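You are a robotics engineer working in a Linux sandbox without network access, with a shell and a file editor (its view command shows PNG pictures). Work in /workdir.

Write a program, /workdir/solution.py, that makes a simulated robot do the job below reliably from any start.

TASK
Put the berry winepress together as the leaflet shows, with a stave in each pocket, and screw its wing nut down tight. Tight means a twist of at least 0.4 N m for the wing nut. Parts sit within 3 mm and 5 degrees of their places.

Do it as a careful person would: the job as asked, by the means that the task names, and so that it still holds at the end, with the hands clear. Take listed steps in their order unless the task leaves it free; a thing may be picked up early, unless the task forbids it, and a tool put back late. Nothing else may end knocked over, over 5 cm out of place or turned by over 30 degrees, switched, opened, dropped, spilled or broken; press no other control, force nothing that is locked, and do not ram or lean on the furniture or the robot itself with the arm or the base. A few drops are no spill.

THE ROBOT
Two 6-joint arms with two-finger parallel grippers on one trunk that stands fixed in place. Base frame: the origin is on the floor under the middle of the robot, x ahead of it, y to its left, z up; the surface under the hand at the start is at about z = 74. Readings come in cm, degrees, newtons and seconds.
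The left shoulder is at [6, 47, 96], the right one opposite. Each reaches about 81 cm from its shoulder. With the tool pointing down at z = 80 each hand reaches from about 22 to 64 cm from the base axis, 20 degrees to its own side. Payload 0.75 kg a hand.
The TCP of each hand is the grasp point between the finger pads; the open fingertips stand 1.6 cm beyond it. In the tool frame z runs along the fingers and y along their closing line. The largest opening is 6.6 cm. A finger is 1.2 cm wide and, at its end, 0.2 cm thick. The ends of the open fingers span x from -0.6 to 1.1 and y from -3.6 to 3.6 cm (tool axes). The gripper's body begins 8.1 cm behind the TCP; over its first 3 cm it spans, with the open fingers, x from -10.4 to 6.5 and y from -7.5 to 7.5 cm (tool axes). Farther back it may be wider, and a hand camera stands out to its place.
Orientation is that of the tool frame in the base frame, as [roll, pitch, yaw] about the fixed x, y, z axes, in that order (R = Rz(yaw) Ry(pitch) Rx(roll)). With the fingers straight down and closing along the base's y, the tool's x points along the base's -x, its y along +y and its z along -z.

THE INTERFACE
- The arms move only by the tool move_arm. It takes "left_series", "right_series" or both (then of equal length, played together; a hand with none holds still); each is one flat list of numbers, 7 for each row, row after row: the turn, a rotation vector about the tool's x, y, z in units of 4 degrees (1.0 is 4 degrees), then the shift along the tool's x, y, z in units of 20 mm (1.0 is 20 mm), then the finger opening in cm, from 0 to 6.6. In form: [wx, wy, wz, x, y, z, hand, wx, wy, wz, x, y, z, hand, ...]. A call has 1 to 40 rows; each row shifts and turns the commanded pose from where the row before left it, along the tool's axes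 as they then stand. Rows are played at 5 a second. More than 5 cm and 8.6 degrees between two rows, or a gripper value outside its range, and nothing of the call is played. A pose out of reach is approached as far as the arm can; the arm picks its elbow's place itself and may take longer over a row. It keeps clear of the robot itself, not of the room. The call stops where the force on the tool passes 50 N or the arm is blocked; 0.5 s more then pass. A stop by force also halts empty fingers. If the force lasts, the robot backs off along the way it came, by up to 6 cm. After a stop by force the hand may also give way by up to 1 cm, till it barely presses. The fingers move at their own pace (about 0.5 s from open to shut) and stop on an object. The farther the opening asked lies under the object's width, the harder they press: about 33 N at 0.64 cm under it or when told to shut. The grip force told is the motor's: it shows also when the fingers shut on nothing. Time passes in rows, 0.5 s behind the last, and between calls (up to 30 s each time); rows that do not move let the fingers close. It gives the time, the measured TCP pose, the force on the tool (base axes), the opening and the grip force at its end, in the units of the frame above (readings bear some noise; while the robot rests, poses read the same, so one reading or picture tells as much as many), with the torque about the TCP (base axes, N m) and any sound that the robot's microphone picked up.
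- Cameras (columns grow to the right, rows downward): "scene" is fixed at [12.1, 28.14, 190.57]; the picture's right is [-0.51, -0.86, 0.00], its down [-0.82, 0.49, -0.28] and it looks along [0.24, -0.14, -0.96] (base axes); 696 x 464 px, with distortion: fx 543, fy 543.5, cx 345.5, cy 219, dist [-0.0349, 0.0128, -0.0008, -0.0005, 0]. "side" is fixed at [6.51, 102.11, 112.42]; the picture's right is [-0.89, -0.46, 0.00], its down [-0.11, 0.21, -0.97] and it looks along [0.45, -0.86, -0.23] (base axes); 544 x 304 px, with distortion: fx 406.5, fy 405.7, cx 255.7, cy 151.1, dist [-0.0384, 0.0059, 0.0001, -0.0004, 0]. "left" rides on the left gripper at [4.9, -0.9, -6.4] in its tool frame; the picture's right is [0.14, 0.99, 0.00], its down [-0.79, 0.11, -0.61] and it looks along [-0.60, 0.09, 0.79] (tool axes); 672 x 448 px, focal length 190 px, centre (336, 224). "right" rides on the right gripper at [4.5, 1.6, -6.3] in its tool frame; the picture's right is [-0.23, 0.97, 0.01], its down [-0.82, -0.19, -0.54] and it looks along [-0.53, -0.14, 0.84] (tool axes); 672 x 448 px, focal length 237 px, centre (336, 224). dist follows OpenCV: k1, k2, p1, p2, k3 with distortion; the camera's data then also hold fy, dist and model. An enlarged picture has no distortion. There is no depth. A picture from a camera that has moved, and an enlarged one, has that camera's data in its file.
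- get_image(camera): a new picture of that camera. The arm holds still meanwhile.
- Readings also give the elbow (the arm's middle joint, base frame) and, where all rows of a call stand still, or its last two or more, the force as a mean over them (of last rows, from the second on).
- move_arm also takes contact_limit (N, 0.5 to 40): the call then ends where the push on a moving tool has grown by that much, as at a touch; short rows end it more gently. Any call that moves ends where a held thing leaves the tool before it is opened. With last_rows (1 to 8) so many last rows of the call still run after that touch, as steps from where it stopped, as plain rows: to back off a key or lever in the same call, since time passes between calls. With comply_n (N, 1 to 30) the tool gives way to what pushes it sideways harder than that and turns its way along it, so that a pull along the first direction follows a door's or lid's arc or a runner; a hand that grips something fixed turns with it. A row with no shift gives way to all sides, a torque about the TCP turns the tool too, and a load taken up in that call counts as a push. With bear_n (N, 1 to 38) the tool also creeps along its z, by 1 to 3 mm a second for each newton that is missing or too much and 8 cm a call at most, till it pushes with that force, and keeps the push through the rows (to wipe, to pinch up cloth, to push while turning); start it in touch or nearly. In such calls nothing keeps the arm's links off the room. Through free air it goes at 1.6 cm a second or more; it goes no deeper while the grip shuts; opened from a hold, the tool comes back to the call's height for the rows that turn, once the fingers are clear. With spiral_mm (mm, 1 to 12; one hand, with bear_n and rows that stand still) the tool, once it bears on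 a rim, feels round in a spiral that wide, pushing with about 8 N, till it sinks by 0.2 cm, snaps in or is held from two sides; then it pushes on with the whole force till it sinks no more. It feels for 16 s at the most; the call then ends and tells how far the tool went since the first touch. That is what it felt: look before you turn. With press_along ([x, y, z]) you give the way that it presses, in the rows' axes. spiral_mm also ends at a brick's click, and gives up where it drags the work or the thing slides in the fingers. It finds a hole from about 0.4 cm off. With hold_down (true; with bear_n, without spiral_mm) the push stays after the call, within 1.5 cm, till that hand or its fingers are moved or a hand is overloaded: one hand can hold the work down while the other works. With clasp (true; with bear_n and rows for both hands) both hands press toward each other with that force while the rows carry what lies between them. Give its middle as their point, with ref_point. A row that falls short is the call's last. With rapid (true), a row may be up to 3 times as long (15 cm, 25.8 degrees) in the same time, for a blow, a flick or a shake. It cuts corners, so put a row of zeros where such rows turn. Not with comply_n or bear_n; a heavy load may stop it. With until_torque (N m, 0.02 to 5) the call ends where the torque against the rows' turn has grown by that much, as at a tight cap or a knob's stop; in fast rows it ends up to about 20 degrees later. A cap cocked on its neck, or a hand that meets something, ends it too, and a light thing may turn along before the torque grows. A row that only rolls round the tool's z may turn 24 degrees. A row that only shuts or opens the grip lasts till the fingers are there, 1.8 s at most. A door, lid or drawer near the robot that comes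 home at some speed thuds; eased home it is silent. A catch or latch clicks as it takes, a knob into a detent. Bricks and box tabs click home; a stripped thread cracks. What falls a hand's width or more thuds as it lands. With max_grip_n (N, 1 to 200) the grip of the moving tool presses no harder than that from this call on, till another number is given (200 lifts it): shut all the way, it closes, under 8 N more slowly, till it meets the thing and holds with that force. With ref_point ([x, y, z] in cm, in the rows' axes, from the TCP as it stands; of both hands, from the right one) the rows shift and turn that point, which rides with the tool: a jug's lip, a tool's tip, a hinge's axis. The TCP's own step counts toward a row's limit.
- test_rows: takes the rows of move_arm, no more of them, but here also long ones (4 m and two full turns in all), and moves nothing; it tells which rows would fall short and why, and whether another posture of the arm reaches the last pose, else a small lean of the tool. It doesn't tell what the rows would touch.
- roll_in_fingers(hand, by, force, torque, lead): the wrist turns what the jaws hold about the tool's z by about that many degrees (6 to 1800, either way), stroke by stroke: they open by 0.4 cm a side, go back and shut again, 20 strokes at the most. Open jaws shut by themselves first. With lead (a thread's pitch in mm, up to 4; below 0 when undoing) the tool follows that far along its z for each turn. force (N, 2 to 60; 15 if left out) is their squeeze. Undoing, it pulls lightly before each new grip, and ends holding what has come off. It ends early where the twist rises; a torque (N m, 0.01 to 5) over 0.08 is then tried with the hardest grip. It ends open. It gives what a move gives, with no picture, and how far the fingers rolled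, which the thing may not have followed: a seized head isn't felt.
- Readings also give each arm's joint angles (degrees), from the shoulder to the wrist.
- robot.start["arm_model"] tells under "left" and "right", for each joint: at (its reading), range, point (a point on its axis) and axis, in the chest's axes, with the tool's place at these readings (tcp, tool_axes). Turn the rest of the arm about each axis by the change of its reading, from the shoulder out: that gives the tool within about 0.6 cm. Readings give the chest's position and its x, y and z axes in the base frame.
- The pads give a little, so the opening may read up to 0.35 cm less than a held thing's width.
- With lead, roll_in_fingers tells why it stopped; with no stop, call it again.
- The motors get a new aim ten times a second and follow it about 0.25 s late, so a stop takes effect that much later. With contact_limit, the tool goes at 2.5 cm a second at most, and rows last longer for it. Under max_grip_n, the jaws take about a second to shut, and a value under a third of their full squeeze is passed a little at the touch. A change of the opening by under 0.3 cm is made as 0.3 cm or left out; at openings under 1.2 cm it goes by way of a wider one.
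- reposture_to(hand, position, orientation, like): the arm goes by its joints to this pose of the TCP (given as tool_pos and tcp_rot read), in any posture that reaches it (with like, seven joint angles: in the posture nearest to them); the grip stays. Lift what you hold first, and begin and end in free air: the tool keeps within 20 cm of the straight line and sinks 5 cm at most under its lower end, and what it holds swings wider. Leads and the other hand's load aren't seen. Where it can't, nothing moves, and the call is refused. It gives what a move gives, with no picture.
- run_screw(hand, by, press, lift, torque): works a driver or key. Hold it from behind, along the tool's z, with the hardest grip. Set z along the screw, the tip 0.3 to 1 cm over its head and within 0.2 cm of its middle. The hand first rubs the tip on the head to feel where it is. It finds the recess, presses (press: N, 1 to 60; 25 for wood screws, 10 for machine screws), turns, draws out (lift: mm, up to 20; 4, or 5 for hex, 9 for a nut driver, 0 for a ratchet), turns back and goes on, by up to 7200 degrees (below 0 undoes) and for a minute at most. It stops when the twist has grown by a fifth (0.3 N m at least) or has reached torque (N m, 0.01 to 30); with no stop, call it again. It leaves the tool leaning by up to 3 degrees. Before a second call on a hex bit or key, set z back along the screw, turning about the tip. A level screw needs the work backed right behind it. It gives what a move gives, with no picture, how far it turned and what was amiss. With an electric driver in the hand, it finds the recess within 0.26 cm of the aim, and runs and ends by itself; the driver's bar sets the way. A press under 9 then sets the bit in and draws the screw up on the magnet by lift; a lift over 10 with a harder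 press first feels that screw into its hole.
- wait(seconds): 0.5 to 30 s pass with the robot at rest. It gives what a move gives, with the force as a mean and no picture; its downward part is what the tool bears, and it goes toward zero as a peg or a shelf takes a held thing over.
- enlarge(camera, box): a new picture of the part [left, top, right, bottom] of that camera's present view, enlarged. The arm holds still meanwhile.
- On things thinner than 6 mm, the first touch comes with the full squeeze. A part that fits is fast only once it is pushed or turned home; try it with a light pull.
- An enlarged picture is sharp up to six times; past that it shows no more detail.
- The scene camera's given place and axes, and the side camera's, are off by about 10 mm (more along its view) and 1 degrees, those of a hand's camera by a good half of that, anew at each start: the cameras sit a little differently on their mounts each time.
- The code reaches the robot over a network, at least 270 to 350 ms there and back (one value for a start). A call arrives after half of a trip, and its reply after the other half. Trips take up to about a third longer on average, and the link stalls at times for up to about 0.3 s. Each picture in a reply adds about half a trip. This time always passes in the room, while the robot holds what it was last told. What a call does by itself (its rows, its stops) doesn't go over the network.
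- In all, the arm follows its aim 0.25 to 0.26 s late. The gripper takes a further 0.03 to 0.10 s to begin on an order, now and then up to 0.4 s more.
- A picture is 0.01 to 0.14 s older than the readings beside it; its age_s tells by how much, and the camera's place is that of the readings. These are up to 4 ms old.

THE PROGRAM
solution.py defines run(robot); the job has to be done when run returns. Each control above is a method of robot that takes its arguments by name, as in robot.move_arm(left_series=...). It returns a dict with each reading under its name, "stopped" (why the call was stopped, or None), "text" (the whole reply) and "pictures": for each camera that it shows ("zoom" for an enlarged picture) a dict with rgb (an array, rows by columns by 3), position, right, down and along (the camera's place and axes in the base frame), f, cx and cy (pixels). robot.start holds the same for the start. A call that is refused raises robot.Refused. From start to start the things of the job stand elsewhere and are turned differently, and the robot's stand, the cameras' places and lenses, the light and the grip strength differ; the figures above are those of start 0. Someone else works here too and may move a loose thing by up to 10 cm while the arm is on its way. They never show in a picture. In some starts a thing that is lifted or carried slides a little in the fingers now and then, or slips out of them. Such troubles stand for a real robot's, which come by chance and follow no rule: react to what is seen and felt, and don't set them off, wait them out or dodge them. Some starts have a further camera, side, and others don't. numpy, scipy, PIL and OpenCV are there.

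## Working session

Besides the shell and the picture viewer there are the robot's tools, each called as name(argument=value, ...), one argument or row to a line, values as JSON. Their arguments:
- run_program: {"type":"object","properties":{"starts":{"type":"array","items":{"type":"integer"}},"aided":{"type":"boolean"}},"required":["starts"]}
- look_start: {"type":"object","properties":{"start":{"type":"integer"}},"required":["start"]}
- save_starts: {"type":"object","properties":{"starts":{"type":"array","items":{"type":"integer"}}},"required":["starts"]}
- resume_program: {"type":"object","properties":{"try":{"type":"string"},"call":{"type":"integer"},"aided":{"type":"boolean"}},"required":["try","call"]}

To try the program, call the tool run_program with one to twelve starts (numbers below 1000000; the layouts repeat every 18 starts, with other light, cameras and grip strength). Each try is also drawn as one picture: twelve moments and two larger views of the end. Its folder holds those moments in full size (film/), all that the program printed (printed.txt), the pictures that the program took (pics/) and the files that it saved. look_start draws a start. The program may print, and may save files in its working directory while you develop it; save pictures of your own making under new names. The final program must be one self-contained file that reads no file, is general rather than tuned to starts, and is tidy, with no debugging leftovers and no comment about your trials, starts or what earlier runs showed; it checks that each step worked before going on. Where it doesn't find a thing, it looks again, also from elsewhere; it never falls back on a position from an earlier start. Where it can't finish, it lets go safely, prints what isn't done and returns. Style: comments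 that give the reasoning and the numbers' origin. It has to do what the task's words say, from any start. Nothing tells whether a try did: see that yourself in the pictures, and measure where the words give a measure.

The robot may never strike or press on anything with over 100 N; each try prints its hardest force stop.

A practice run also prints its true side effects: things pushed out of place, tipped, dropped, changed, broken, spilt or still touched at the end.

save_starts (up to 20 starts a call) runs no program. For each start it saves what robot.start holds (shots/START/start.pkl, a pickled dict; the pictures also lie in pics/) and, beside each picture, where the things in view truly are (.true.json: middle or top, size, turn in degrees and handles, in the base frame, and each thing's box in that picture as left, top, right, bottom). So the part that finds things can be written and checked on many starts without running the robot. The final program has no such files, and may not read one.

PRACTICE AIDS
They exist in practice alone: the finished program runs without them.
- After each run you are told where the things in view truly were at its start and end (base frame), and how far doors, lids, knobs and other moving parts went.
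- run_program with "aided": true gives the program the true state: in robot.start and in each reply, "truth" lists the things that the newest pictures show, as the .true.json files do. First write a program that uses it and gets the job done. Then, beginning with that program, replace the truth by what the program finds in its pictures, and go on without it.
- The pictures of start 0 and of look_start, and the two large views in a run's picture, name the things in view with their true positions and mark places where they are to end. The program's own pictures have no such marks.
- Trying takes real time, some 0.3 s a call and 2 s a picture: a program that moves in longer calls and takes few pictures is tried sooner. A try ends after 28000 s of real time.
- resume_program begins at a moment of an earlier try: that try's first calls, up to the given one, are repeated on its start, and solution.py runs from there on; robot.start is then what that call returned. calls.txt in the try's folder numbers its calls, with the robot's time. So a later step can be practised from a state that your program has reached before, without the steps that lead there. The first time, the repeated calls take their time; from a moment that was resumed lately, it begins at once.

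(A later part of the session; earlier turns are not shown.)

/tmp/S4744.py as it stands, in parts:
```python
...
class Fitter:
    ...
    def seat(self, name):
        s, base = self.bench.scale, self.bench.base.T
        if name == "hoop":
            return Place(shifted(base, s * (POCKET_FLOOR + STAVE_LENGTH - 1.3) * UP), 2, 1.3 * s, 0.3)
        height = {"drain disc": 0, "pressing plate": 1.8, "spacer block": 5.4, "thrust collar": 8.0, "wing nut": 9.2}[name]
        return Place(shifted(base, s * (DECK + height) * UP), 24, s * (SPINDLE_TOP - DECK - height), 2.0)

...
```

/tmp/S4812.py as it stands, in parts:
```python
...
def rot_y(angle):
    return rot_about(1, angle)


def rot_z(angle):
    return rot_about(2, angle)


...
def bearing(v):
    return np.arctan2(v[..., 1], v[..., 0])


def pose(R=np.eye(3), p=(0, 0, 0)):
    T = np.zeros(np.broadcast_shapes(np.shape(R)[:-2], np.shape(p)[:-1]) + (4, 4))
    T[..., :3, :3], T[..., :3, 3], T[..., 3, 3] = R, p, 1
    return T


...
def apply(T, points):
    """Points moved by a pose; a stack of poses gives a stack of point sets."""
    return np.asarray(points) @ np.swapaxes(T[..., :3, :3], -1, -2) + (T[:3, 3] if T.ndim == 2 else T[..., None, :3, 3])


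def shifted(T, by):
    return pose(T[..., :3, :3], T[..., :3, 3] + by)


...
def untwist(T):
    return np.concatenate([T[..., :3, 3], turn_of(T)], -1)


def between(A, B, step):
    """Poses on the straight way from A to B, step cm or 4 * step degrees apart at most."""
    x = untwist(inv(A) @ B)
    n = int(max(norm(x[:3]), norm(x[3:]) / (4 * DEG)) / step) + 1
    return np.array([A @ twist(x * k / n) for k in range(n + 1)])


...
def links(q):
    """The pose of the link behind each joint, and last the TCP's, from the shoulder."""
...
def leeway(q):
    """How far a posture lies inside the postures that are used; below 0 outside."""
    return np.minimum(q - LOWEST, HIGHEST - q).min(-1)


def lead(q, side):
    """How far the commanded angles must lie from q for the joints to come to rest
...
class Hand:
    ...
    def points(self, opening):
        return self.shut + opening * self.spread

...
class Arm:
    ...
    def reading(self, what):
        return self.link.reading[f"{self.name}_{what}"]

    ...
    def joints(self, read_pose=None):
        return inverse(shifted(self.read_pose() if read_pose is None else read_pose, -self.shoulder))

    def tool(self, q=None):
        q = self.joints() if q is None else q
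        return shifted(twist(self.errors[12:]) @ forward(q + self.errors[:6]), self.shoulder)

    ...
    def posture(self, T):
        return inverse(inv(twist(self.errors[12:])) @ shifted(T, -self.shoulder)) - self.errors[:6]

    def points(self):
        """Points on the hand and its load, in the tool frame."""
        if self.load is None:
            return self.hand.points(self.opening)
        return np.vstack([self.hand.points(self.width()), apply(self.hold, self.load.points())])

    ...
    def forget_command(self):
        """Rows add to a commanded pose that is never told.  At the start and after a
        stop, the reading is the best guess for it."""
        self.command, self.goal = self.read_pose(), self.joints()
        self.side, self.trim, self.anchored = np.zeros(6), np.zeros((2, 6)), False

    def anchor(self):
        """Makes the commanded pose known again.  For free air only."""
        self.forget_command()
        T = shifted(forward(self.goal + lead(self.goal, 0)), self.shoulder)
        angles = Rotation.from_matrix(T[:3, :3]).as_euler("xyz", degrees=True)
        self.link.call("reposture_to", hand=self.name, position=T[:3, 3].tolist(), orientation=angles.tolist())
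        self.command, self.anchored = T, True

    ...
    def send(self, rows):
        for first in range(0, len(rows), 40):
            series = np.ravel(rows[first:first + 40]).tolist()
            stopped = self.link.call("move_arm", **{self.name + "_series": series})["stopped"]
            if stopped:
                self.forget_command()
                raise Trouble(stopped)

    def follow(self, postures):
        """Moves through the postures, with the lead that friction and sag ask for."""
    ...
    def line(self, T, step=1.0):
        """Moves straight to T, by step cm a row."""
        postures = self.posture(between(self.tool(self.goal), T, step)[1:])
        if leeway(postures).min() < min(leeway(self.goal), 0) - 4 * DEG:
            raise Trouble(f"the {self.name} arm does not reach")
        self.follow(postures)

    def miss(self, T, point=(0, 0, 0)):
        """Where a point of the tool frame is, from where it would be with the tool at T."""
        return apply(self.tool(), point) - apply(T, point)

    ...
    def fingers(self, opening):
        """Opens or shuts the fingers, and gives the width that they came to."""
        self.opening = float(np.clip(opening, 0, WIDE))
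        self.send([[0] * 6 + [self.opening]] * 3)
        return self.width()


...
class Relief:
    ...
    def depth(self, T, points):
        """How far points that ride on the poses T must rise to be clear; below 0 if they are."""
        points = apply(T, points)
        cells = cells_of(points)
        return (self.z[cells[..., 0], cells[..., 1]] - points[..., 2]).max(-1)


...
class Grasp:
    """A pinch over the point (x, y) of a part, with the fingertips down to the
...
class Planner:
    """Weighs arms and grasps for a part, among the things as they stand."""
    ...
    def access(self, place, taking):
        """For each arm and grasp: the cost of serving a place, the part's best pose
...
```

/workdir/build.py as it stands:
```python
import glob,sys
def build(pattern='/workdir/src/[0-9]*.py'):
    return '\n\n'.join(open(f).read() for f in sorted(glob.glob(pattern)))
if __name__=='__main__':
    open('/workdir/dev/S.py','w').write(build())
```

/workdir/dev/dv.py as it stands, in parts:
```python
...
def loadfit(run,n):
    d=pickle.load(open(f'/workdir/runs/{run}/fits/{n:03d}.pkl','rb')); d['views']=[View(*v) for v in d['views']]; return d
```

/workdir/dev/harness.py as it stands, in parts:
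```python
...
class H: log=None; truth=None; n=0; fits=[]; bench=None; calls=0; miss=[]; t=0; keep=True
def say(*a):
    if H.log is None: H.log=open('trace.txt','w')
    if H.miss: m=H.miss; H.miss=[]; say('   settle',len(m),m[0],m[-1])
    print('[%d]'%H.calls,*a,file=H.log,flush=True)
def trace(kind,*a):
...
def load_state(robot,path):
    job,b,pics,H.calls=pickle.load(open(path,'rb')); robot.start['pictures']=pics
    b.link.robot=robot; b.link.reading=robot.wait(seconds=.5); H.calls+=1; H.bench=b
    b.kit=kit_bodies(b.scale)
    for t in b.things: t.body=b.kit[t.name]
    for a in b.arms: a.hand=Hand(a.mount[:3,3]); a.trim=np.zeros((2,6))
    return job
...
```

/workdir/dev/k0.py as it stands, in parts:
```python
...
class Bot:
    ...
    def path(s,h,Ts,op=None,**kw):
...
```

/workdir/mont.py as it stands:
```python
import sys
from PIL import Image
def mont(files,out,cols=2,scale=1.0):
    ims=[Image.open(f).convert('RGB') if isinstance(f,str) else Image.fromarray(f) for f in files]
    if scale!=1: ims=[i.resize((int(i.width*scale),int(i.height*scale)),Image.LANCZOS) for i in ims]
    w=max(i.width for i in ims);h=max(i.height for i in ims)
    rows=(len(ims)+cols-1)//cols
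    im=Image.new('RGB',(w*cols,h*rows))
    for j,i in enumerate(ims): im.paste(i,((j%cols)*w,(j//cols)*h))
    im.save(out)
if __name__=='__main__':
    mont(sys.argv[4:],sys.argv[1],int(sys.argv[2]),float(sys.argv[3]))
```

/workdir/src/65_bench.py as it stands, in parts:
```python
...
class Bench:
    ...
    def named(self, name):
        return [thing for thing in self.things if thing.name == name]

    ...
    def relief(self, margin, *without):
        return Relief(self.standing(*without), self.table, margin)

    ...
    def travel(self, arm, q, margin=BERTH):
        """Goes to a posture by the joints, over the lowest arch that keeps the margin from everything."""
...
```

```bash
cd /workdir && cat > tr.sh <<'E'
#!/bin/bash
# last N lines of a trace without fits and tracebacks
grep -E '^\[' runs/$1/trace.txt | grep -vE "fit [0-9]+ look|state saved|Traceback" | tail -n ${2:-20} | cut -c1-150
E
chmod +x tr.sh; for s in 0 17 5 6; do echo == $s; ./tr.sh 027_start$s 24; done
```

```text
== 0
[319]   sits [ 0.03 -0.01  0.05 -0.02  0.28 -0.21] 0.67
[319] PLAN stave 4 2.7 left (0, 33, 0, 0.9, 0) 
[321]   fit 72 take ? 0.55 188 [34.81 -9.35 74.15] yaw 94.7 lean 0.1 sd [0.08 0.04 0.09]
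[321]   moved by [ 0.05  0.02  0.01 -0.    0.   -0.  ]
[324]    settle 2 [ 0.03 -0.02  0.22] [ 0.06 -0.03  0.19]
[324]   gripped 0.77 0.89 [-0.    0.01  0.14]
[326]   travel left crowding 0.1 (9, 21)
[329]   slid [-0.06  0.02  0.18  0.51 -3.01  0.5 ] 0.66
[329]   travel left crowding 0.0 (9, 7)
[332]   slid [-0.14 -0.01 -0.19  0.04 -0.26 -0.01] 0.69
[332]   over place: lift 9.5 fall 0.09
[338]    settle 4 [ 0.01 -0.07  0.07] [ 0.01 -0.01 -0.14]
[338]   slid [-0.03 -0.03 -0.03  0.19  0.49 -0.24] 0.63
[342]    settle 3 [ 0.01  0.07 -0.22] [-0.05 -0.02 -0.05]
[342]   down 1.46 [ 0.11 -0.19  0.86] [5.1, -3.2, 9.4]
[348]    settle 4 [-0.06 -0.07 -0.12] [0.03 0.02 0.08]
[348]   slid [-0.02  0.02  0.01 -0.26  0.54 -0.31] 0.6
[349]   down 1.46 [ 0.14 -0.15  0.85] [4.8, -2.3, 8.9]
[353]    settle 2 [ 0.1   0.05 -0.  ] [0.02 0.06 0.06]
[353]   slid [ 0.01 -0.   -0.01  0.01  0.2  -0.35] 0.68
[354]   down 1.46 [-0.11 -0.33  0.53] [2.8, -2.5, 6.0]
[357]    settle 1 [-0.03  0.04 -0.1 ] [-0.03  0.04 -0.1 ]
[357]   slid [ 0.03  0.01  0.03  0.11 -0.16  0.29] 0.67
[358]   down 1.46 [ 0.05 -0.29  0.64] [4.2, -3.8, 7.2]
== 17
[262]   down 1.45 [-0.05 -0.12  0.43] [2.3, 2.0, 4.6]
[273]    settle 8 [0.04 0.01 0.17] [-0.06 -0.14 -0.19]
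[273]   slid [ 0.18 -0.04 -0.11 -0.    0.31 -0.3 ] 0.8
[279]    settle 5 [-0.07  0.19  0.27] [ 0.01 -0.01  0.07]
[279]   down 1.45 [ 0.08  0.07 -0.02] [5.1, 6.3, 6.2]
[280]   down 0.65 [-0.01 -0.04 -0.24] [-6.8, -6.3, 4.3]
[281]   down 0.0 [0.13 0.17 0.19] [10.4, 8.5, 10.3]
[283]   slid [-0.14  0.03  0.11  0.03 -0.79  0.34] 0.77
[288]   sits [ 0.02 -0.06  0.01 -0.22 -0.13  0.91] 0.83
[288] PLAN stave 0 11.9 left (0, 63, 0, 0.9, 2) 
[293]   fit 71 take ? 0.95 201 [46.74 27.39 73.96] yaw 74.3 lean 0.0 sd [0.15 0.04 0.08]
[293]   moved by [ 0.06  0.01  0.01 -0.   -0.    0.  ]
[297]    settle 3 [ 0.09 -0.11  0.15] [ 0.    0.02 -0.05]
[297]   gripped 0.76 0.88 [ 0.05  0.03 -0.06]
[302]   slid [-0.25 -0.01  0.05  0.59  0.09  0.37] 0.82
[305]   slid [-0.08 -0.    0.02  0.46  0.13  0.37] 0.83
[305]   over place: lift 8.3 fall 0.00
[315]    settle 8 [-0.18  0.01 -0.03] [-0.01 -0.01  0.02]
[315]   slid [ 0.05  0.03 -0.03  0.28 -0.23  0.04] 0.82
[316]   down 1.45 [-0.   -0.11  0.57] [-17.8, 9.0, 10.3]
[327]    settle 8 [-0.09  0.05 -0.44] [-0.02  0.15 -0.13]
[327]   slid [ 0.05  0.03  0.01 -0.03 -0.06  0.02] 0.82
[328]   down 1.45 [-0.   -0.02  0.56] [2.5, 1.6, 8.7]
[329]    settle 1 [ 0.56 -0.39  1.18] [ 0.56 -0.39  1.18]
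== 5
[439] PLAN hoop 0 1.6 left (0, 24, 0, 0.5, 0) 
[445]   fit 93 take hoop 0.65 313 [31.53  0.61 74.64] yaw 14.4 lean 0.0 sd [0.04 0.02 0.04]
[445]   moved by [-0.03  0.02 -0.06  0.   -0.   -0.  ]
[448]    settle 2 [0.06 0.   0.13] [ 0.   -0.    0.15]
[448]   gripped 0.57 0.51 [-0.02  0.03  0.11]
[450]   travel left crowding 0.1 (9, 25)
[453]   slid [-0.07  0.   -0.08 -0.37 -0.22  0.2 ] 0.47
[453]   over place: lift 8.1 fall 0.00
[461]    settle 6 [-0.1   0.01 -0.66] [ 0.05 -0.02 -0.12]
[461]   slid [ 0.    0.01 -0.01 -0.25 -0.   -0.08] 0.52
[462]   down 0.64 [ 0.03 -0.01  0.24] [0.7, 0.2, 5.5]
[463]   down 0.0 [ 0.07 -0.12  0.77] [1.5, -4.6, 13.5]
[471]    settle 6 [-0.07  0.01  0.08] [-0.01  0.04  0.09]
[471]   slid [-0.01 -0.04  0.    0.03 -0.    0.03] 0.51
[472]   down 0.64 [ 0.05 -0.09  0.24] [4.4, -4.6, 5.9]
[473]   down 0.0 [ 0.13 -0.18  0.79] [1.3, -4.4, 10.5]
[478]    settle 3 [ 0.   -0.02 -0.18] [-0.01 -0.01  0.04]
[478]   slid [ 0.01  0.02 -0.01  0.06  0.07  0.05] 0.52
[479]   down 0.64 [-0.02 -0.01  0.04] [1.5, -2.3, 3.7]
[480]   down 0.0 [ 0.08 -0.11  0.6 ] [-0.4, -1.3, 11.2]
[483]    settle 1 [ 0.02 -0.04 -0.  ] [ 0.02 -0.04 -0.  ]
[483]   slid [-0.01  0.   -0.01  0.21 -0.1  -0.06] 0.52
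[484]   down 0.64 [ 0.03 -0.02  0.02] [-0.2, -0.2, 4.1]
[485]   down 0.0 [ 0.09 -0.11  0.56] [-8.0, 8.5, 7.0]
== 6
[401]   down 0.0 [ 0.14 -0.09  0.23] [2.9, -1.9, 5.5]
[403]   slid [-0.07  0.    0.02  0.13  1.18 -0.06] 0.53
[408]   sits [-0.03 -0.03  0.05  0.1  -0.41 -0.15] 0.67
[408] PLAN stave 2 5.7 left (90, 24, 0, 2.4, 1) 
[410]   fit 91 take ? 0.68 313 [32.55 -5.8  73.23] yaw 45.9 lean 0.2 sd [0.02 0.01 0.04]
[410]   moved by [-0.03 -0.02 -0.11  0.    0.   -0.01]
[416]    settle 5 [-0.11 -0.06  0.13] [-0.05  0.08 -0.12]
[416]   gripped 2.28 2.37 [ 0.04  0.05 -0.15]
[422]   slid [-0.04  0.02  0.09  0.1  -0.25  0.61] 0.5
[422]   over place: lift 9.5 fall 1.26
[427]    settle 3 [ 0.04 -0.02  0.13] [ 0.   -0.03 -0.03]
[427]   slid [-0.02 -0.02  0.03  0.51  0.54  0.3 ] 0.56
[430]    settle 2 [-0.05  0.03 -0.26] [ 0.01  0.02 -0.11]
[430]   down 1.46 [-0.09  0.06 -0.09] [-3.0, 1.4, 5.2]
[431]   down 1.26 [-0.04  0.06 -0.07] [0.3, -0.9, 5.2]
[433]   slid [ 0.02 -0.01  0.01  0.04 -1.06  0.1 ] 0.51
[438]   sits [ 0.01 -0.01 -0.03  0.19  0.4  -0.02] 0.54
[438] PLAN hoop 0 1.0 left (180, 24, 0, 0.5, 0) 
[440]   fit 96 take hoop 0.65 405 [46.76 27.01 73.21] yaw 52.8 lean 0.0 sd [0.01 0.02 0.04]
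[440]   moved by [ 0.02  0.08 -0.05  0.    0.    0.  ]
[443]    settle 2 [0.04 0.01 0.01] [-0.02 -0.03  0.11]
[443]   gripped 0.49 0.49 [-0.01 -0.04  0.11]
[445]   travel left crowding 0.1 (9, 35)
[448]   slid [ 0.01  0.01  0.02 -0.59 -1.05  0.1 ] 0.1
```

```bash
cd /workdir && grep -E "fit [0-9]+ look" runs/027_start0/trace.txt | tail -6 | cut -c1-120; grep -E "fit [0-9]+ look" runs/027_start6/trace.txt | tail -1;  grep -E "fit [0-9]+ look" runs/027_start5/trace.txt | tail -1; cat > show.py <<'E'
import sys; from mont import mont
import cv2,numpy as np
ims=[]
for n in sys.argv[1:]:
    if '_' in n: run=n; continue
    im=cv2.imread(f'/workdir/runs/{run}/fits/{int(n):03d}.jpg')[...,::-1]
    ims+=[np.ascontiguousarray(im[:,i:i+672]) for i in range(0,im.shape[1],672)]
n=len(ims); mont(ims,'/tmp/a.png',2 if n<=4 else 3 if n in(5,6,9) else 4,1 if n<=2 else .8 if n<=4 else .65 if n<=6 else .55)
E
python show.py 027_start0 73 78 027_start6 97 027_start5 98
```

```text
[329]   fit 73 look stave 0.66 155 [50.2   9.56 87.26] yaw -107.3 lean 2.9 sd [0.2  0.02 0.05]
[332]   fit 74 look stave 0.69 147 [50.2   9.96 87.47] yaw -106.2 lean 0.1 sd [0.2  0.02 0.05]
[338]   fit 75 look stave 0.63 115 [50.18 10.18 80.04] yaw -106.2 lean 0.6 sd [0.23 0.03 0.06]
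[348]   fit 76 look stave 0.60 113 [50.29 10.17 80.21] yaw -105.8 lean 0.6 sd [0.27 0.03 0.06]
[353]   fit 77 look stave 0.68 116 [50.22 10.21 80.19] yaw -105.7 lean 0.2 sd [0.2  0.02 0.05]
[357]   fit 78 look stave 0.67 117 [50.2  10.14 79.99] yaw -106.3 lean 0.1 sd [0.19 0.03 0.05]
[448]   fit 97 look hoop 0.10 651 [43.15 15.41 91.09] yaw 178.8 lean 1.0 sd [0.03 0.03 0.03]
[483]   fit 98 look hoop 0.52 532 [48.42 -0.09 86.9 ] yaw -4.8 lean 0.4 sd [0.01 0.02 0.01]
```

View /tmp/a.png

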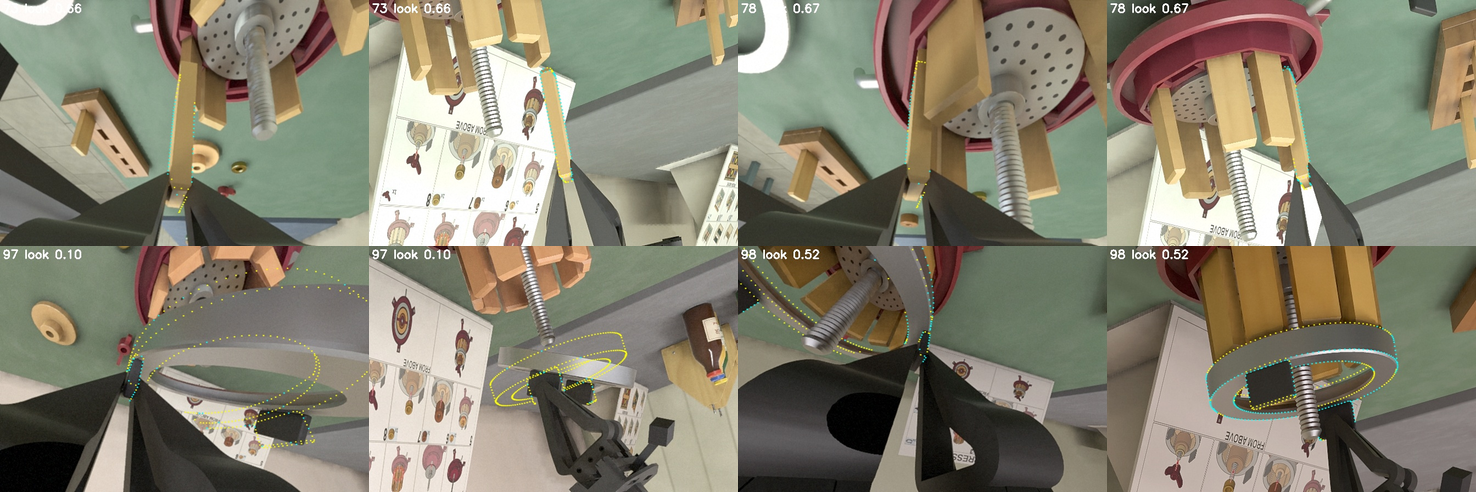

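```bash
cd /workdir && for s in 0 17 5 6; do echo == $s; python - <<E
import re
o=''
for l in open('runs/027_start$s/trace.txt'):
    l=l.rstrip()
    if 'PLAN' in l: print(o); o=re.sub(r'[(),]','',l.split('PLAN')[1])[:34].ljust(34)
    elif 'settle' in l and l[0]=='[': o+=' s'+l.split()[2]
    elif 'down' in l and l[0]=='[': v=re.findall(r'-?\d+\.\d*',l); o+=' <%s>'%v[3]
    elif 'slid' in l: v=[float(x) for x in re.findall(r'-?\d+\.\d*',l)]; o+=' (%.2f,%.1f)'%((v[0]**2+v[2]**2)**.5,v[4]) if abs(v[4])>1 or (v[0]**2+v[2]**2)**.5>.2 else ''
print(o)
E
done; grep -A12 -i "hoop" runs/017_start1/trace.txt | tail -14 | cut -c1-130
```

```text
== 0

 drain disc 0 1.7 left 0 33 0 2.6  s3 s3 <0.31> <-0.14> <0.02>
 stave 8 6.1 right 0 48 0 0.9 0    s2 (0.26,-0.1) s2 <0.07> <0.> <0.29>
 stave 6 3.5 left 0 33 0 0.9 0     s7 s7 s8 <0.18> <0.1> <0.07>
 stave 3 2.3 left 0 33 0 0.9 0     s5 (0.16,2.2) s3 (0.23,-0.5) s2 <0.14> <-0.03> <0.1>
 stave 0 2.2 left 0 41 0 0.9 0     s3 (0.26,0.1) s7 <0.35> <1.12> s4 <0.4> <0.3> <0.14>
 stave 1 2.1 left 0 24 0 0.9 0     s7 s4 (0.11,1.1) s2 <-0.12> <-0.13> <-0.13>
 stave 5 1.3 left 0 24 0 0.9 0     s3 s8 <-0.04> <0.13> <0.07>
 stave 4 2.7 left 0 33 0 0.9 0     s2 (0.19,-3.0) (0.24,-0.3) s4 s3 <0.86> s4 <0.85> s2 <0.53> s1 <0.64>
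== 17

 drain disc 0 2.9 left 0 41 0 2.5  s4 s2 <0.07> <-0.02> <0.> (0.08,-2.1)
 drain disc 0 6.0 left 0 41 0 2.5  s3 (0.39,-0.3) s10 <0.24> <0.39> <0.04> (0.07,-1.8)
 drain disc 0 6.0 left 0 41 0 2.5  s3 (0.32,-2.4) s12 (0.09,1.8) s5 <-0.27> <-0.43> <-0.04> (0.13,-1.4)
 stave 8 12.1 right 0 33 1 0.9 2   s3 (0.21,0.8) s4 (0.24,-0.2) s3 <0.18> <0.64> s3 s3 <0.17> <0.09> <0.04>
 stave 4 11.5 right 0 33 1 0.9 2   s3 s4 <0.43> s8 (0.21,0.3) s5 <-0.02> <-0.24> <0.19>
 stave 0 11.9 left 0 63 0 0.9 2    s3 (0.25,0.1) s8 <0.57> s8 <0.56> s1
== 5

 drain disc 0 1.8 left 0 33 0 2.7  s2 s9 <0.26> <0.26> <0.3>
 stave 0 3.9 left 0 41 0 0.9 0     s2 s7 <0.32> <0.17> <0.23>
 stave 6 3.3 left 0 33 0 0.9 0     s2 s4 s1 <0.01> <0.05> <-0.01>
 stave 1 3.2 left 0 33 0 0.9 0     s3 s4 <-0.04> <-0.16> <0.13>
 stave 3 2.4 right 0 33 0 0.9 0    s2 s4 <0.38> <0.07> <0.38>
 stave 5 3.0 left 0 33 0 0.9 0     s3 s7 <0.24> <0.24> <0.26>
 stave 8 2.3 right 0 24 0 0.9 0    s3 s3 s2 <0.05> <0.18> <0.13>
 stave 7 2.3 right 0 24 0 0.9 0    s2 s11 <0.06> <0.15> <0.16>
 stave 9 3.5 right 0 33 0 0.9 0    s2 s4 <0.09> <0.09> <0.1>
 stave 2 3.5 left 0 24 0 0.9 0     s2 s2 s3 <0.39> <0.14> <0.27>
 stave 4 2.7 right 0 24 0 0.9 0    s3 s8 <0.42> s1 <0.42> s3 <0.34> <0.44> s8 <0.14> <0.13> <0.1>
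 hoop 0 1.6 left 0 24 0 0.5 0      s2 s6 <0.24> <0.77> s6 <0.24> <0.79> s3 <0.04> <0.6> s1 <0.02> <0.56>
== 6

 drain disc 0 1.0 left 0 33 0 2.6  s2 s2 (0.08,1.1) <0.09> <0.13> <0.03> (0.09,-1.4)
 stave 9 3.1 left 0 33 0 0.9 0     s3 s4 <0.29> <1.05> s5 (0.14,1.2) s2 <0.24> <0.07> <-0.02> (0.14,-1.3)
 stave 8 2.8 left 0 33 0 0.9 0     s4 (0.25,0.8) s3 s4 <0.06> <0.12> <0.17>
 stave 4 2.2 left 0 24 0 0.9 0     s2 s3 <0.24> <0.07> <-0.02>
 stave 5 1.9 left 0 12 0 0.9 0     s2 s5 (0.03,-1.4) s4 <0.09> <0.19> <0.12>
 stave 3 1.8 left 0 24 0 0.9 0     s2 (0.26,0.1) s3 <0.24> <0.22> <0.23>
 stave 1 4.1 left 90 24 0 2.4 1    s3 s4 <0.11> <0.09> <0.1> (0.04,-2.5) s3 (0.04,2.1) s1 <0.07> <0.01> <-0.01> (0.05,-2.2) s2 (0.04,1.8) s1 <-0.05> <-0.01> <0.09>
 stave 7 4.2 left 0 33 0 0.9 0     s3 s9 (0.21,0.2) s3 <0.05> <0.09> <0.02>
 stave 6 4.2 left 0 12 0 0.9 0     s5 (0.23,0.2) s3 <0.08> <0.03> <0.07>
 stave 0 4.1 left 0 24 0 0.9 0     s2 (0.23,0.7) s8 (0.05,-1.3) s2 <0.23> <0.31> <0.23> (0.07,1.2)
 stave 2 5.7 left 90 24 0 2.4 1    s5 s3 s2 <-0.09> <-0.07> (0.02,-1.1)
 hoop 0 1.0 left 180 24 0 0.5 0    s2 (0.02,-1.1)
[422]   fit 11 hold hoop 0.52 619 [53.19 -9.21 84.55] yaw -7.8 lean 0.5 sd [0.02 0.02 0.01]
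[427]   fit 12 check hoop 0.64 667 [53.25 -9.15 84.16] yaw -8.4 lean 1.9 sd [0.01 0.01 0.01]
[427]   sits [ 0.14 -0.01  0.13 -1.04  1.64 -0.78]
[428] state saved at t 974.5
[428] PART pressing plate right (0, 33, 0, np.float64(3.5)) 2.0568202594115443 0.09876570371047536
[428]   travel left crowding 0.1 (9, 79)
[435]   fit 13 take pressing plate 0.82 228 [37.06  3.43 74.29] yaw 105.0 lean 0.0 sd [0.02 0.01 0.02]
[435]   moved by [-0.05 -0.01 -0.01 -0.   -0.   -0.  ]
[438]    settle 2 [0.1  0.03 0.02] [ 0.07 -0.03  0.03]
[438]   gripped 3.34 3.456193763288404 [0.04 0.07 0.03]
[441] state saved at t 1019.5
[442] !! move_arm stopped in row 7 (right hand): the held thing left the tool; the commanded pose is now the measured one ['stoppe
[442] Traceback (most recent call last):
  File "/workdir/dev/harness.py", line 52, in run
```

```bash
cd /workdir && cp solution.py dev/full.py && cat > solution.py <<'E'
import sys; sys.path.insert(0,'/workdir/dev')
from harness import *
@guarded
def run(robot):
    load_state(robot,'/workdir/runs/026_start17/states/91.pkl'); b=H.bench; J=Job(b); arm=b.arms[0]; s=b.scale; log={}
    for k,tilt in ((0,63),(1,41)):
        g=Grasp(s*np.array([-.8,0,6.5]),0,tilt*DEG,0,.9,.6,0); A=Planner(b,b.named('stave')[0],[arm],[g]).access(J.seats['stave'][k],False)
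        T=shifted(A.pose[0,0]@g.T,3*UP); arm.opening=1.; b.travel(arm,arm.posture(shifted(T,6*UP)))
        for mode in ('plain','roll','slow'):
            M=[];Q=[]
            for i in range(7):
                arm.line(shifted(T,(2+.13*i)*UP))
                if mode=='roll':
                    P=list(between(arm.tool(arm.goal),T,.6)[1:]); arm.follow(arm.posture(np.array(P))); arm.send([[0,0,.5,0,0,0,1.],[0,0,-.5,0,0,0,1.],[0]*6+[1.]])
                else: arm.line(T,.6 if mode=='plain' else .15)
                M.append(arm.miss(T,PAD)); Q.append((arm.joints()-arm.goal)/DEG)
            say(k,mode,'mean',np.mean(M,0),'sd',np.std(M,0),'q',np.mean(Q,0),np.std(Q,0))
        M=[]
        for i in range(6): arm.send([[0]*6+[1.]]); M.append(arm.miss(T,PAD))
        say('hold',np.array(M).T)
        arm.line(shifted(T,2*UP)); arm.line(T,.6); M=[]; Q=[]
        for i in range(14):
            t=shifted(T,-.06*i*UP); arm.line(t); M.append(arm.miss(t,PAD)); Q.append((arm.joints()-arm.goal)/DEG)
        say('creep\n',np.array(M).T,'\n',np.array(Q).T,arm.side)
        arm.line(shifted(T,8*UP))
E
```

```text
(no output)
```

resume_program(
  try="026_start17",
  call=91,
  aided=true,
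)

```text
start 17: the program ran to its end; ended at 565 s after 148 calls; force stops 0; side effects: none; picture: runs/028_start17/film.png
truly, at the start (base frame, cm): stave middle [48.6, 34.8, 78.6], turned 74.0 degrees; stave middle [47.5, 31.0, 78.6], turned 74.0 degrees; stave middle [46.4, 27.2, 78.6], turned 74.0 degrees; stave middle [45.4, 23.4, 78.6], turned 74.0 degrees; stave middle [44.3, 19.6, 78.6], turned -104.0 degrees; stave middle [47.6, -17.7, 78.6], turned 47.0 degrees; stave middle [44.7, -20.4, 78.6], turned 43.0 degrees; stave middle [41.9, -23.1, 78.6], turned -135.0 degrees; stave middle [39.0, -25.8, 78.6], turned 43.0 degrees; stave middle [36.2, -28.5, 78.6], turned 43.0 degrees; drain disc middle [58.3, 50.0, 74.8], turned -104.0 degrees; pressing plate middle [65.8, -31.9, 75.6], turned 177.0 degrees; spacer block middle [32.3, -7.7, 75.2], turned 98.0 degrees; thrust collar middle [42.2, -44.2, 74.5], turned 63.0 degrees; hoop middle [58.9, 28.3, 75.6], turned 98.0 degrees; wing nut middle [67.5, -13.5, 75.5], turned 69.0 degrees
truly, at the end (base frame, cm): stave middle [48.6, 34.8, 78.6], turned 74.0 degrees; stave middle [47.5, 31.0, 78.6], turned 74.0 degrees; stave middle [46.4, 27.2, 78.6], turned 74.0 degrees; stave middle [45.4, 23.4, 78.6], turned 74.0 degrees; stave middle [44.3, 19.6, 78.6], turned -104.0 degrees; stave middle [47.6, -17.7, 78.6], turned 47.0 degrees; stave middle [44.7, -20.4, 78.6], turned 43.0 degrees; stave middle [41.9, -23.1, 78.6], turned -135.0 degrees; stave middle [39.0, -25.8, 78.6], turned 43.0 degrees; stave middle [36.2, -28.5, 78.6], turned 43.0 degrees; drain disc middle [58.3, 50.0, 74.8], turned -104.0 degrees; pressing plate middle [65.8, -31.9, 75.6], turned 177.0 degrees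; spacer block middle [32.3, -7.7, 75.2], turned 98.0 degrees; thrust collar middle [42.2, -44.2, 74.5], turned 63.0 degrees; hoop middle [58.9, 28.3, 75.6], turned 98.0 degrees; wing nut middle [67.5, -13.5, 75.5], turned 69.0 degrees
```

```bash
cd /workdir && cat runs/028*/trace.txt
```

```text
[108] 0 plain mean [-0.03 -0.03  0.17] sd [0.09 0.07 0.18] q [ 0.   -0.11 -0.03 -0.06  0.15 -0.19] [0.08 0.21 0.41 0.25 0.18 0.31]
[129] 0 roll mean [-0.08 -0.02 -0.12] sd [0.07 0.04 0.13] q [-0.02 -0.02  0.32 -0.31 -0.04  0.33] [0.03 0.3  0.59 0.35 0.13 0.55]
[143] 0 slow mean [-0.09 -0.01 -0.13] sd [0.08 0.06 0.25] q [-0.02  0.03  0.17 -0.12  0.09 -0.09] [0.04 0.3  0.38 0.24 0.19 0.28]
[149] hold [[-0.14 -0.14 -0.14 -0.14 -0.14 -0.14]
 [-0.02 -0.02 -0.02 -0.02 -0.02 -0.02]
 [-0.12 -0.12 -0.12 -0.12 -0.12 -0.13]]
[165] creep
 [[-0.04 -0.04 -0.06 -0.03 -0.04 -0.04 -0.04 -0.    0.09 -0.01 -0.    0.11  0.09  0.07]
 [ 0.02  0.02  0.03  0.06 -0.01  0.05  0.05  0.04 -0.05 -0.07 -0.05 -0.05 -0.03 -0.04]
 [ 0.38  0.44  0.39  0.39  0.22  0.08  0.14  0.15  0.24  0.11  0.1   0.33  0.15  0.2 ]] 
 [[-0.02 -0.02 -0.01  0.01 -0.02  0.06  0.06  0.06 -0.02 -0.01 -0.02 -0.03  0.01 -0.01]
 [-0.7  -0.76 -0.78 -0.7  -0.45 -0.29 -0.35 -0.24 -0.01  0.08  0.08  0.06  0.1  -0.05]
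 [ 0.73  0.72  0.88  0.64  0.61  0.55  0.54  0.31 -0.38 -0.2  -0.31 -0.85 -0.45 -0.17]
 [-0.11 -0.06 -0.17  0.06 -0.35 -0.42 -0.38 -0.28  0.19 -0.29  0.04  0.72  0.13 -0.06]
 [-0.2  -0.18 -0.19 -0.11 -0.19 -0.06 -0.03  0.01 -0.02  0.12  0.16  0.22  0.05 -0.06]
 [ 0.19  0.12  0.2  -0.08  0.26  0.44  0.37  0.26 -0.33  0.07 -0.23 -0.92 -0.44  0.01]] [-0.11 -0.02  1.   -1.   -1.    1.  ]
[181] 1 plain mean [-0.01 -0.06  0.28] sd [0.08 0.11 0.06] q [ 0.01 -0.25  0.06 -0.32 -0.03  0.28] [0.08 0.11 0.26 0.35 0.27 0.33]
[202] 1 roll mean [-0.01 -0.    0.06] sd [0.06 0.04 0.08] q [-0.01 -0.1   0.11 -0.03 -0.1   0.37] [0.07 0.15 0.26 0.23 0.18 0.27]
[216] 1 slow mean [-0.01 -0.06  0.18] sd [0.07 0.07 0.07] q [ 0.02 -0.09 -0.13 -0.3   0.18  0.18] [0.05 0.17 0.35 0.3  0.32 0.32]
[222] hold [[-0.1  -0.1  -0.1  -0.1  -0.1  -0.1 ]
 [-0.19 -0.19 -0.19 -0.19 -0.19 -0.19]
 [ 0.2   0.2   0.19  0.19  0.19  0.19]]
[238] creep
 [[ 0.13  0.01  0.    0.01  0.01  0.01 -0.06 -0.07 -0.08 -0.09  0.06  0.05 -0.06  0.07]
 [-0.07 -0.08 -0.09 -0.09 -0.09 -0.1  -0.05 -0.04  0.05  0.07  0.04  0.02  0.04 -0.03]
 [ 0.23  0.1   0.16  0.23  0.29  0.3   0.15  0.11 -0.25 -0.2  -0.06  0.01 -0.1   0.2 ]] 
 [[-0.07 -0.1  -0.09 -0.06 -0.06 -0.06 -0.06 -0.06  0.    0.04  0.06  0.04  0.02  0.05]
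 [ 0.01 -0.01 -0.04 -0.1  -0.14 -0.14 -0.18 -0.14  0.18  0.11  0.06  0.02 -0.01 -0.04]
 [-0.34 -0.15 -0.21 -0.18 -0.22 -0.25  0.08  0.03 -0.05 -0.02  0.03 -0.02  0.15 -0.24]
 [ 0.45  0.31  0.23  0.04  0.07  0.08 -0.    0.06  0.08 -0.04 -0.09 -0.02 -0.11 -0.15]
 [-0.06  0.    0.12  0.11  0.19  0.21  0.03  0.13  0.31  0.39 -0.14 -0.05  0.03  0.16]
 [-0.56 -0.52 -0.39 -0.13 -0.16 -0.18 -0.06 -0.12 -0.16  0.05  0.15  0.07  0.13  0.14]] [-0.6  -0.17 -0.18  0.46 -1.   -1.  ]
```

```bash
cd /workdir && cat > solution.py <<'E'
import sys; sys.path.insert(0,'/workdir/dev')
from harness import *
@guarded
def run(robot):
    load_state(robot,'/workdir/runs/027_start5/states/439.pkl'); b=H.bench; J=Job(b); F=J.fitter; arm=b.arms[0]; s=b.scale
    for a in b.arms: a.forget_command()
    hoop=b.named('hoop')[0]; seat=J.seats['hoop'][0]; hoop.T=shifted(seat.T,.4*UP)
    arm.fingers(1.4); arm.line(shifted(arm.tool(),9*UP)); arm.anchor(); arm.fingers(WIDE)
    def look():
        f=F.look(arm,hoop,hoop.T,[.2,.2,.5,.04,.04,.04]); hoop.T=f.T; say('sits',untwist(inv(seat.T)@f.T)/[1,1,1,DEG,DEG,DEG],f.score,[(t['foot_top_z'],t['tilt']) for t in H.truth if t['name']=='hoop'],[(t['foot_top_z'],t['tilt']) for t in H.truth if t['name']=='stave'][:2])
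    look(); away=bearing(seat.T[:3,3]-arm.shoulder)
    for a,d in ((180,.8),(0,.8),(135,.8),(180,1.8),(0,1.8),(45,2.5),(225,2.5)):
        T=pose(rot_z(away)@rot_y(np.pi-20*DEG),apply(seat.T,rot_z(a*DEG)@(s*np.array([5.4,0,1.6]))))@pose(p=[-.6,0,-TIP])
        if b.relief(.3,hoop).depth(T,arm.hand.points(0))>.5 or leeway(arm.posture(T))<0: say('skip',a); continue
        arm.opening=0; b.travel(arm,arm.posture(shifted(T,7*UP))); arm.line(shifted(T,.5*UP)); arm.line(shifted(T,-d*UP),.2); say(a,d,arm.miss(T,TIP*UP),arm.reading('force'))
        arm.line(shifted(T,7*UP)); arm.fingers(WIDE); look()
E
```

```text
(no output)
```

resume_program(
  try="027_start5",
  call=484,
  aided=true,
)

```text
start 5: the program ran to its end; ended at 1138 s after 42 calls; force stops 0; side effects: none; picture: runs/029_start5/film.png
truly, at the start (base frame, cm): stave middle [42.0, 32.0, 79.4], turned 58.0 degrees; stave middle [39.9, 28.5, 79.4], turned 58.0 degrees; stave middle [37.7, 25.0, 79.4], turned 58.0 degrees; stave middle [35.5, 21.5, 79.4], turned 58.0 degrees; stave middle [33.4, 18.0, 79.4], turned 59.0 degrees; stave middle [44.6, -13.3, 79.4], turned 71.0 degrees; stave middle [43.1, -17.1, 79.4], turned 70.0 degrees; stave middle [41.7, -21.0, 79.4], turned 73.0 degrees; stave middle [40.3, -24.8, 79.4], turned 70.0 degrees; stave middle [38.8, -28.7, 79.4], turned -113.0 degrees; drain disc middle [43.6, 46.8, 75.4], turned -24.0 degrees; pressing plate middle [54.0, -42.3, 76.3], turned 171.0 degrees; spacer block middle [43.0, -44.0, 75.8], turned -61.0 degrees; thrust collar middle [62.3, -40.8, 75.1], turned 28.0 degrees; hoop middle [31.5, 0.8, 76.3], turned -76.0 degrees; wing nut middle [65.6, -10.6, 76.2], turned -43.0 degrees
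truly, at the end (base frame, cm): stave middle [43.4, -1.1, 82.1], turned 103.0 degrees; stave middle [53.4, 1.3, 82.1], turned 105.0 degrees; stave middle [48.8, 5.1, 82.1], turned -5.0 degrees; stave middle [51.7, 4.0, 82.1], turned -41.0 degrees; stave middle [45.0, -3.8, 82.1], turned -41.0 degrees; stave middle [47.9, -5.0, 82.1], turned -5.0 degrees; stave middle [43.6, 2.1, 82.1], turned 67.0 degrees; stave middle [51.0, -4.3, 82.1], turned 30.0 degrees; stave middle [53.1, -1.9, 82.1], turned -114.0 degrees; stave middle [45.7, 4.5, 82.1], turned 31.0 degrees; drain disc middle [48.4, 0.1, 81.1], turned 32.0 degrees; pressing plate middle [54.0, -42.3, 76.3], turned 171.0 degrees; spacer block middle [43.0, -44.0, 75.8], turned -61.0 degrees; thrust collar middle [62.3, -40.8, 75.1], turned 28.0 degrees; hoop middle [48.5, -0.1, 86.7], turned -94.0 degrees; wing nut middle [65.6, -10.6, 76.2], turned -43.0 degrees
```

```bash
cd /workdir && grep -v "fit " runs/029*/trace.txt; python - <<'E'
import sys; sys.path.insert(0,'dev')
from dv import *
d=loadfit('027_start6',97); e=loadfit('029_start5',1)
mont([d['views'][0].rgb,e['views'][0].rgb,e['views'][1].rgb],'/tmp/a.png',3,.9)
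E
```

```text
[446] sits [-0.21 -0.2   0.39  1.3  -1.79 -0.21] 0.7008426966292135 [([84.9, 89.2], 2)] [([77.9, 86.2], 0), ([77.9, 86.2], 1)]
[449] 180 0.8 [ 0.11 -0.05  0.19] [1.6, -2.1, 7.0]
[453] sits [-0.13 -0.11  0.07 -0.03 -0.44  0.41] 0.6450471698113207 [([84.8, 88.7], 1)] [([77.9, 86.2], 0), ([77.9, 86.2], 0)]
[453] skip 0
[456] 135 0.8 [ 0.13 -0.15 -0.01] [5.2, -4.2, 15.0]
[460] sits [-0.08 -0.14  0.03  0.22 -0.1   0.5 ] 0.6985815602836879 [([84.8, 88.6], 0)] [([77.9, 86.2], 0), ([77.9, 86.2], 0)]
[463] 180 1.8 [ 0.25 -0.29 -0.02] [0.3, -1.5, 20.3]
[467] sits [ 0.05 -0.12  0.03  0.18 -0.06  2.84] 0.7375886524822695 [([84.8, 88.6], 0)] [([77.9, 86.2], 0), ([77.9, 86.2], 0)]
[467] skip 0
[470] 45 2.5 [ 0.66 -0.31 -0.  ] [7.7, -7.3, 20.4]
[474] sits [ 0.04  0.01  0.02  0.31 -0.05  2.15] 0.5737483085250338 [([84.8, 88.6], 0)] [([77.9, 86.2], 0), ([77.9, 86.2], 0)]
[477] 225 2.5 [ 0.29 -0.56 -0.01] [6.4, -8.9, 20.3]
[481] sits [ 0.09 -0.14  0.03  0.24 -0.04  0.55] 0.7016706443914081 [([84.8, 88.6], 0)] [([77.9, 86.2], 0), ([77.9, 86.2], 0)]
```

View /tmp/a.png

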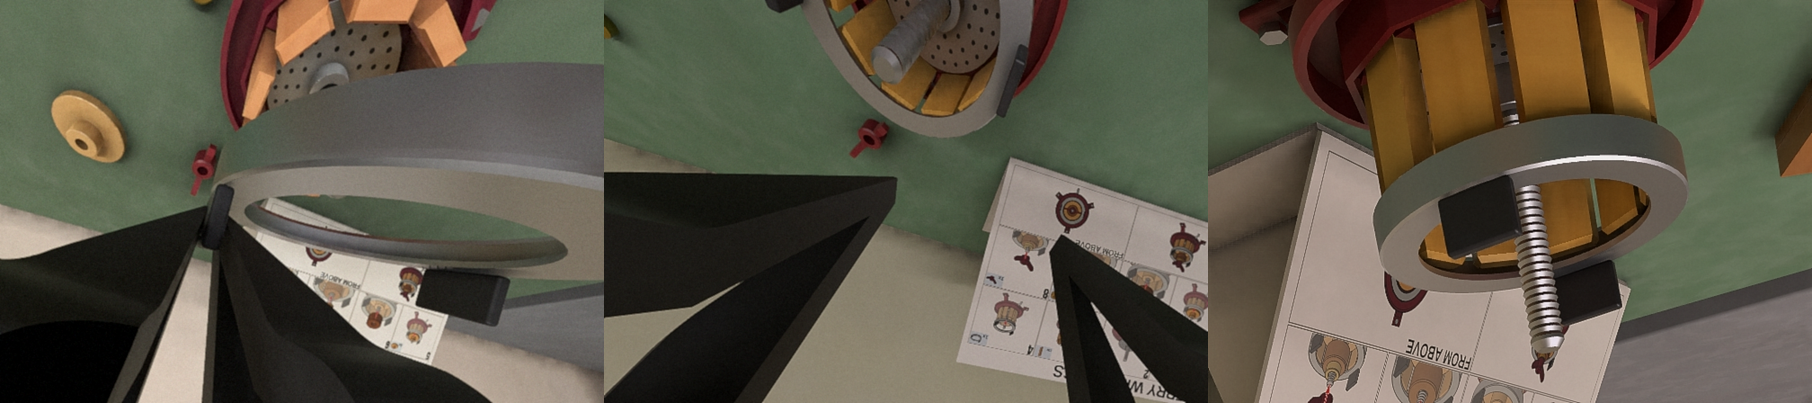

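```bash
cd /workdir/dev && python - <<'E'
from dv import *
L=[]
for r in ('020','021','022','024'):
    try: L+=[x[:6] for x in pickle.load(open(f'/workdir/runs/{r}_start1/log.pkl','rb'))]
    except Exception as e: print(e)
X=[];Y=[]
for q,c,g,side,F,M in L:
    P=links(q); tcp=P[-1][:3,3]
    tau=np.array([T[:3,a]@(np.cross((tcp-T[:3,3])/100,F)+M) for T,a in zip(P,JOINT_AXES)])
    X.append((q+lead(q,0)-c)/DEG); Y.append(tau)
X=np.array(X);Y=np.array(Y); print(len(X))
for j in range(6):
    k=np.abs(X[:,j])<12
    for _ in range(3):
        p=np.polyfit(Y[k,j],X[k,j],1); e=X[:,j]-np.polyval(p,Y[:,j]); k=np.abs(e)<3*e[k].std()
    print(j,'deg/Nm %.3f off %.2f'%tuple(p),'res %.2f'%e[k].std(),'sd',X[k,j].std().round(2),Y[k,j].std().round(2))
E
```

```text
[Errno 2] No such file or directory: '/workdir/runs/022_start1/log.pkl'
130
0 deg/Nm 0.310 off 0.04 res 0.15 sd 0.38 1.09
1 deg/Nm -0.907 off 0.34 res 0.72 sd 1.01 0.78
2 deg/Nm 0.103 off -0.08 res 0.29 sd 0.54 4.46
3 deg/Nm 0.157 off 0.08 res 0.21 sd 0.22 0.26
4 deg/Nm -0.048 off 0.03 res 0.31 sd 0.34 2.89
5 deg/Nm 3.870 off -0.16 res 0.31 sd 1.13 0.28
```

```bash
cd /workdir && grep -B1 sits runs/027_start17/trace.txt | head -8 | cut -c1-130; grep -h sits runs/027_*/trace.txt | python -c "
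import sys,re,numpy as np
np.set_printoptions(precision=2,suppress=True)
A=np.array([[float(x) for x in re.findall(r'-?\d+\.\d*',l)] for l in sys.stdin]); print(len(A),np.percentile(A,[0,10,50,90,100],axis=0))"; python show.py 027_start17 $(grep -B1 sits runs/027_start17/trace.txt | grep fit | head -2 | awk '{print $3}')
```

```text
[120]   fit 46 look drain disc 0.72 246 [57.61  1.65 79.74] yaw -25.3 lean 0.9 sd [0.02 0.06 0.03]
[120]   sits [-0.02 -0.1   0.27  0.91 -0.28 -0.  ] 0.72
--
[156]   fit 52 look drain disc 0.71 245 [57.66  1.57 79.74] yaw -25.3 lean 1.0 sd [0.02 0.07 0.03]
[156]   sits [ 0.06 -0.15  0.27  0.92 -0.23 -0.  ] 0.71
--
[199]   fit 58 look drain disc 0.74 241 [57.59  1.75 79.71] yaw -40.3 lean 1.0 sd [0.02 0.13 0.06]
[199]   sits [-0.08 -0.04  0.24  0.99 -0.   -0.  ] 0.74
34 [[-0.08 -0.15 -0.19 -0.25 -0.82 -1.45  0.31]
 [-0.04 -0.06 -0.07 -0.2  -0.48 -0.7   0.54]
 [ 0.01 -0.01  0.04  0.1  -0.12 -0.03  0.73]
 [ 0.06  0.04  0.13  0.82  0.41  0.21  0.84]
 [ 0.1   0.07  0.27  0.99  0.48  0.91  0.95]]
```

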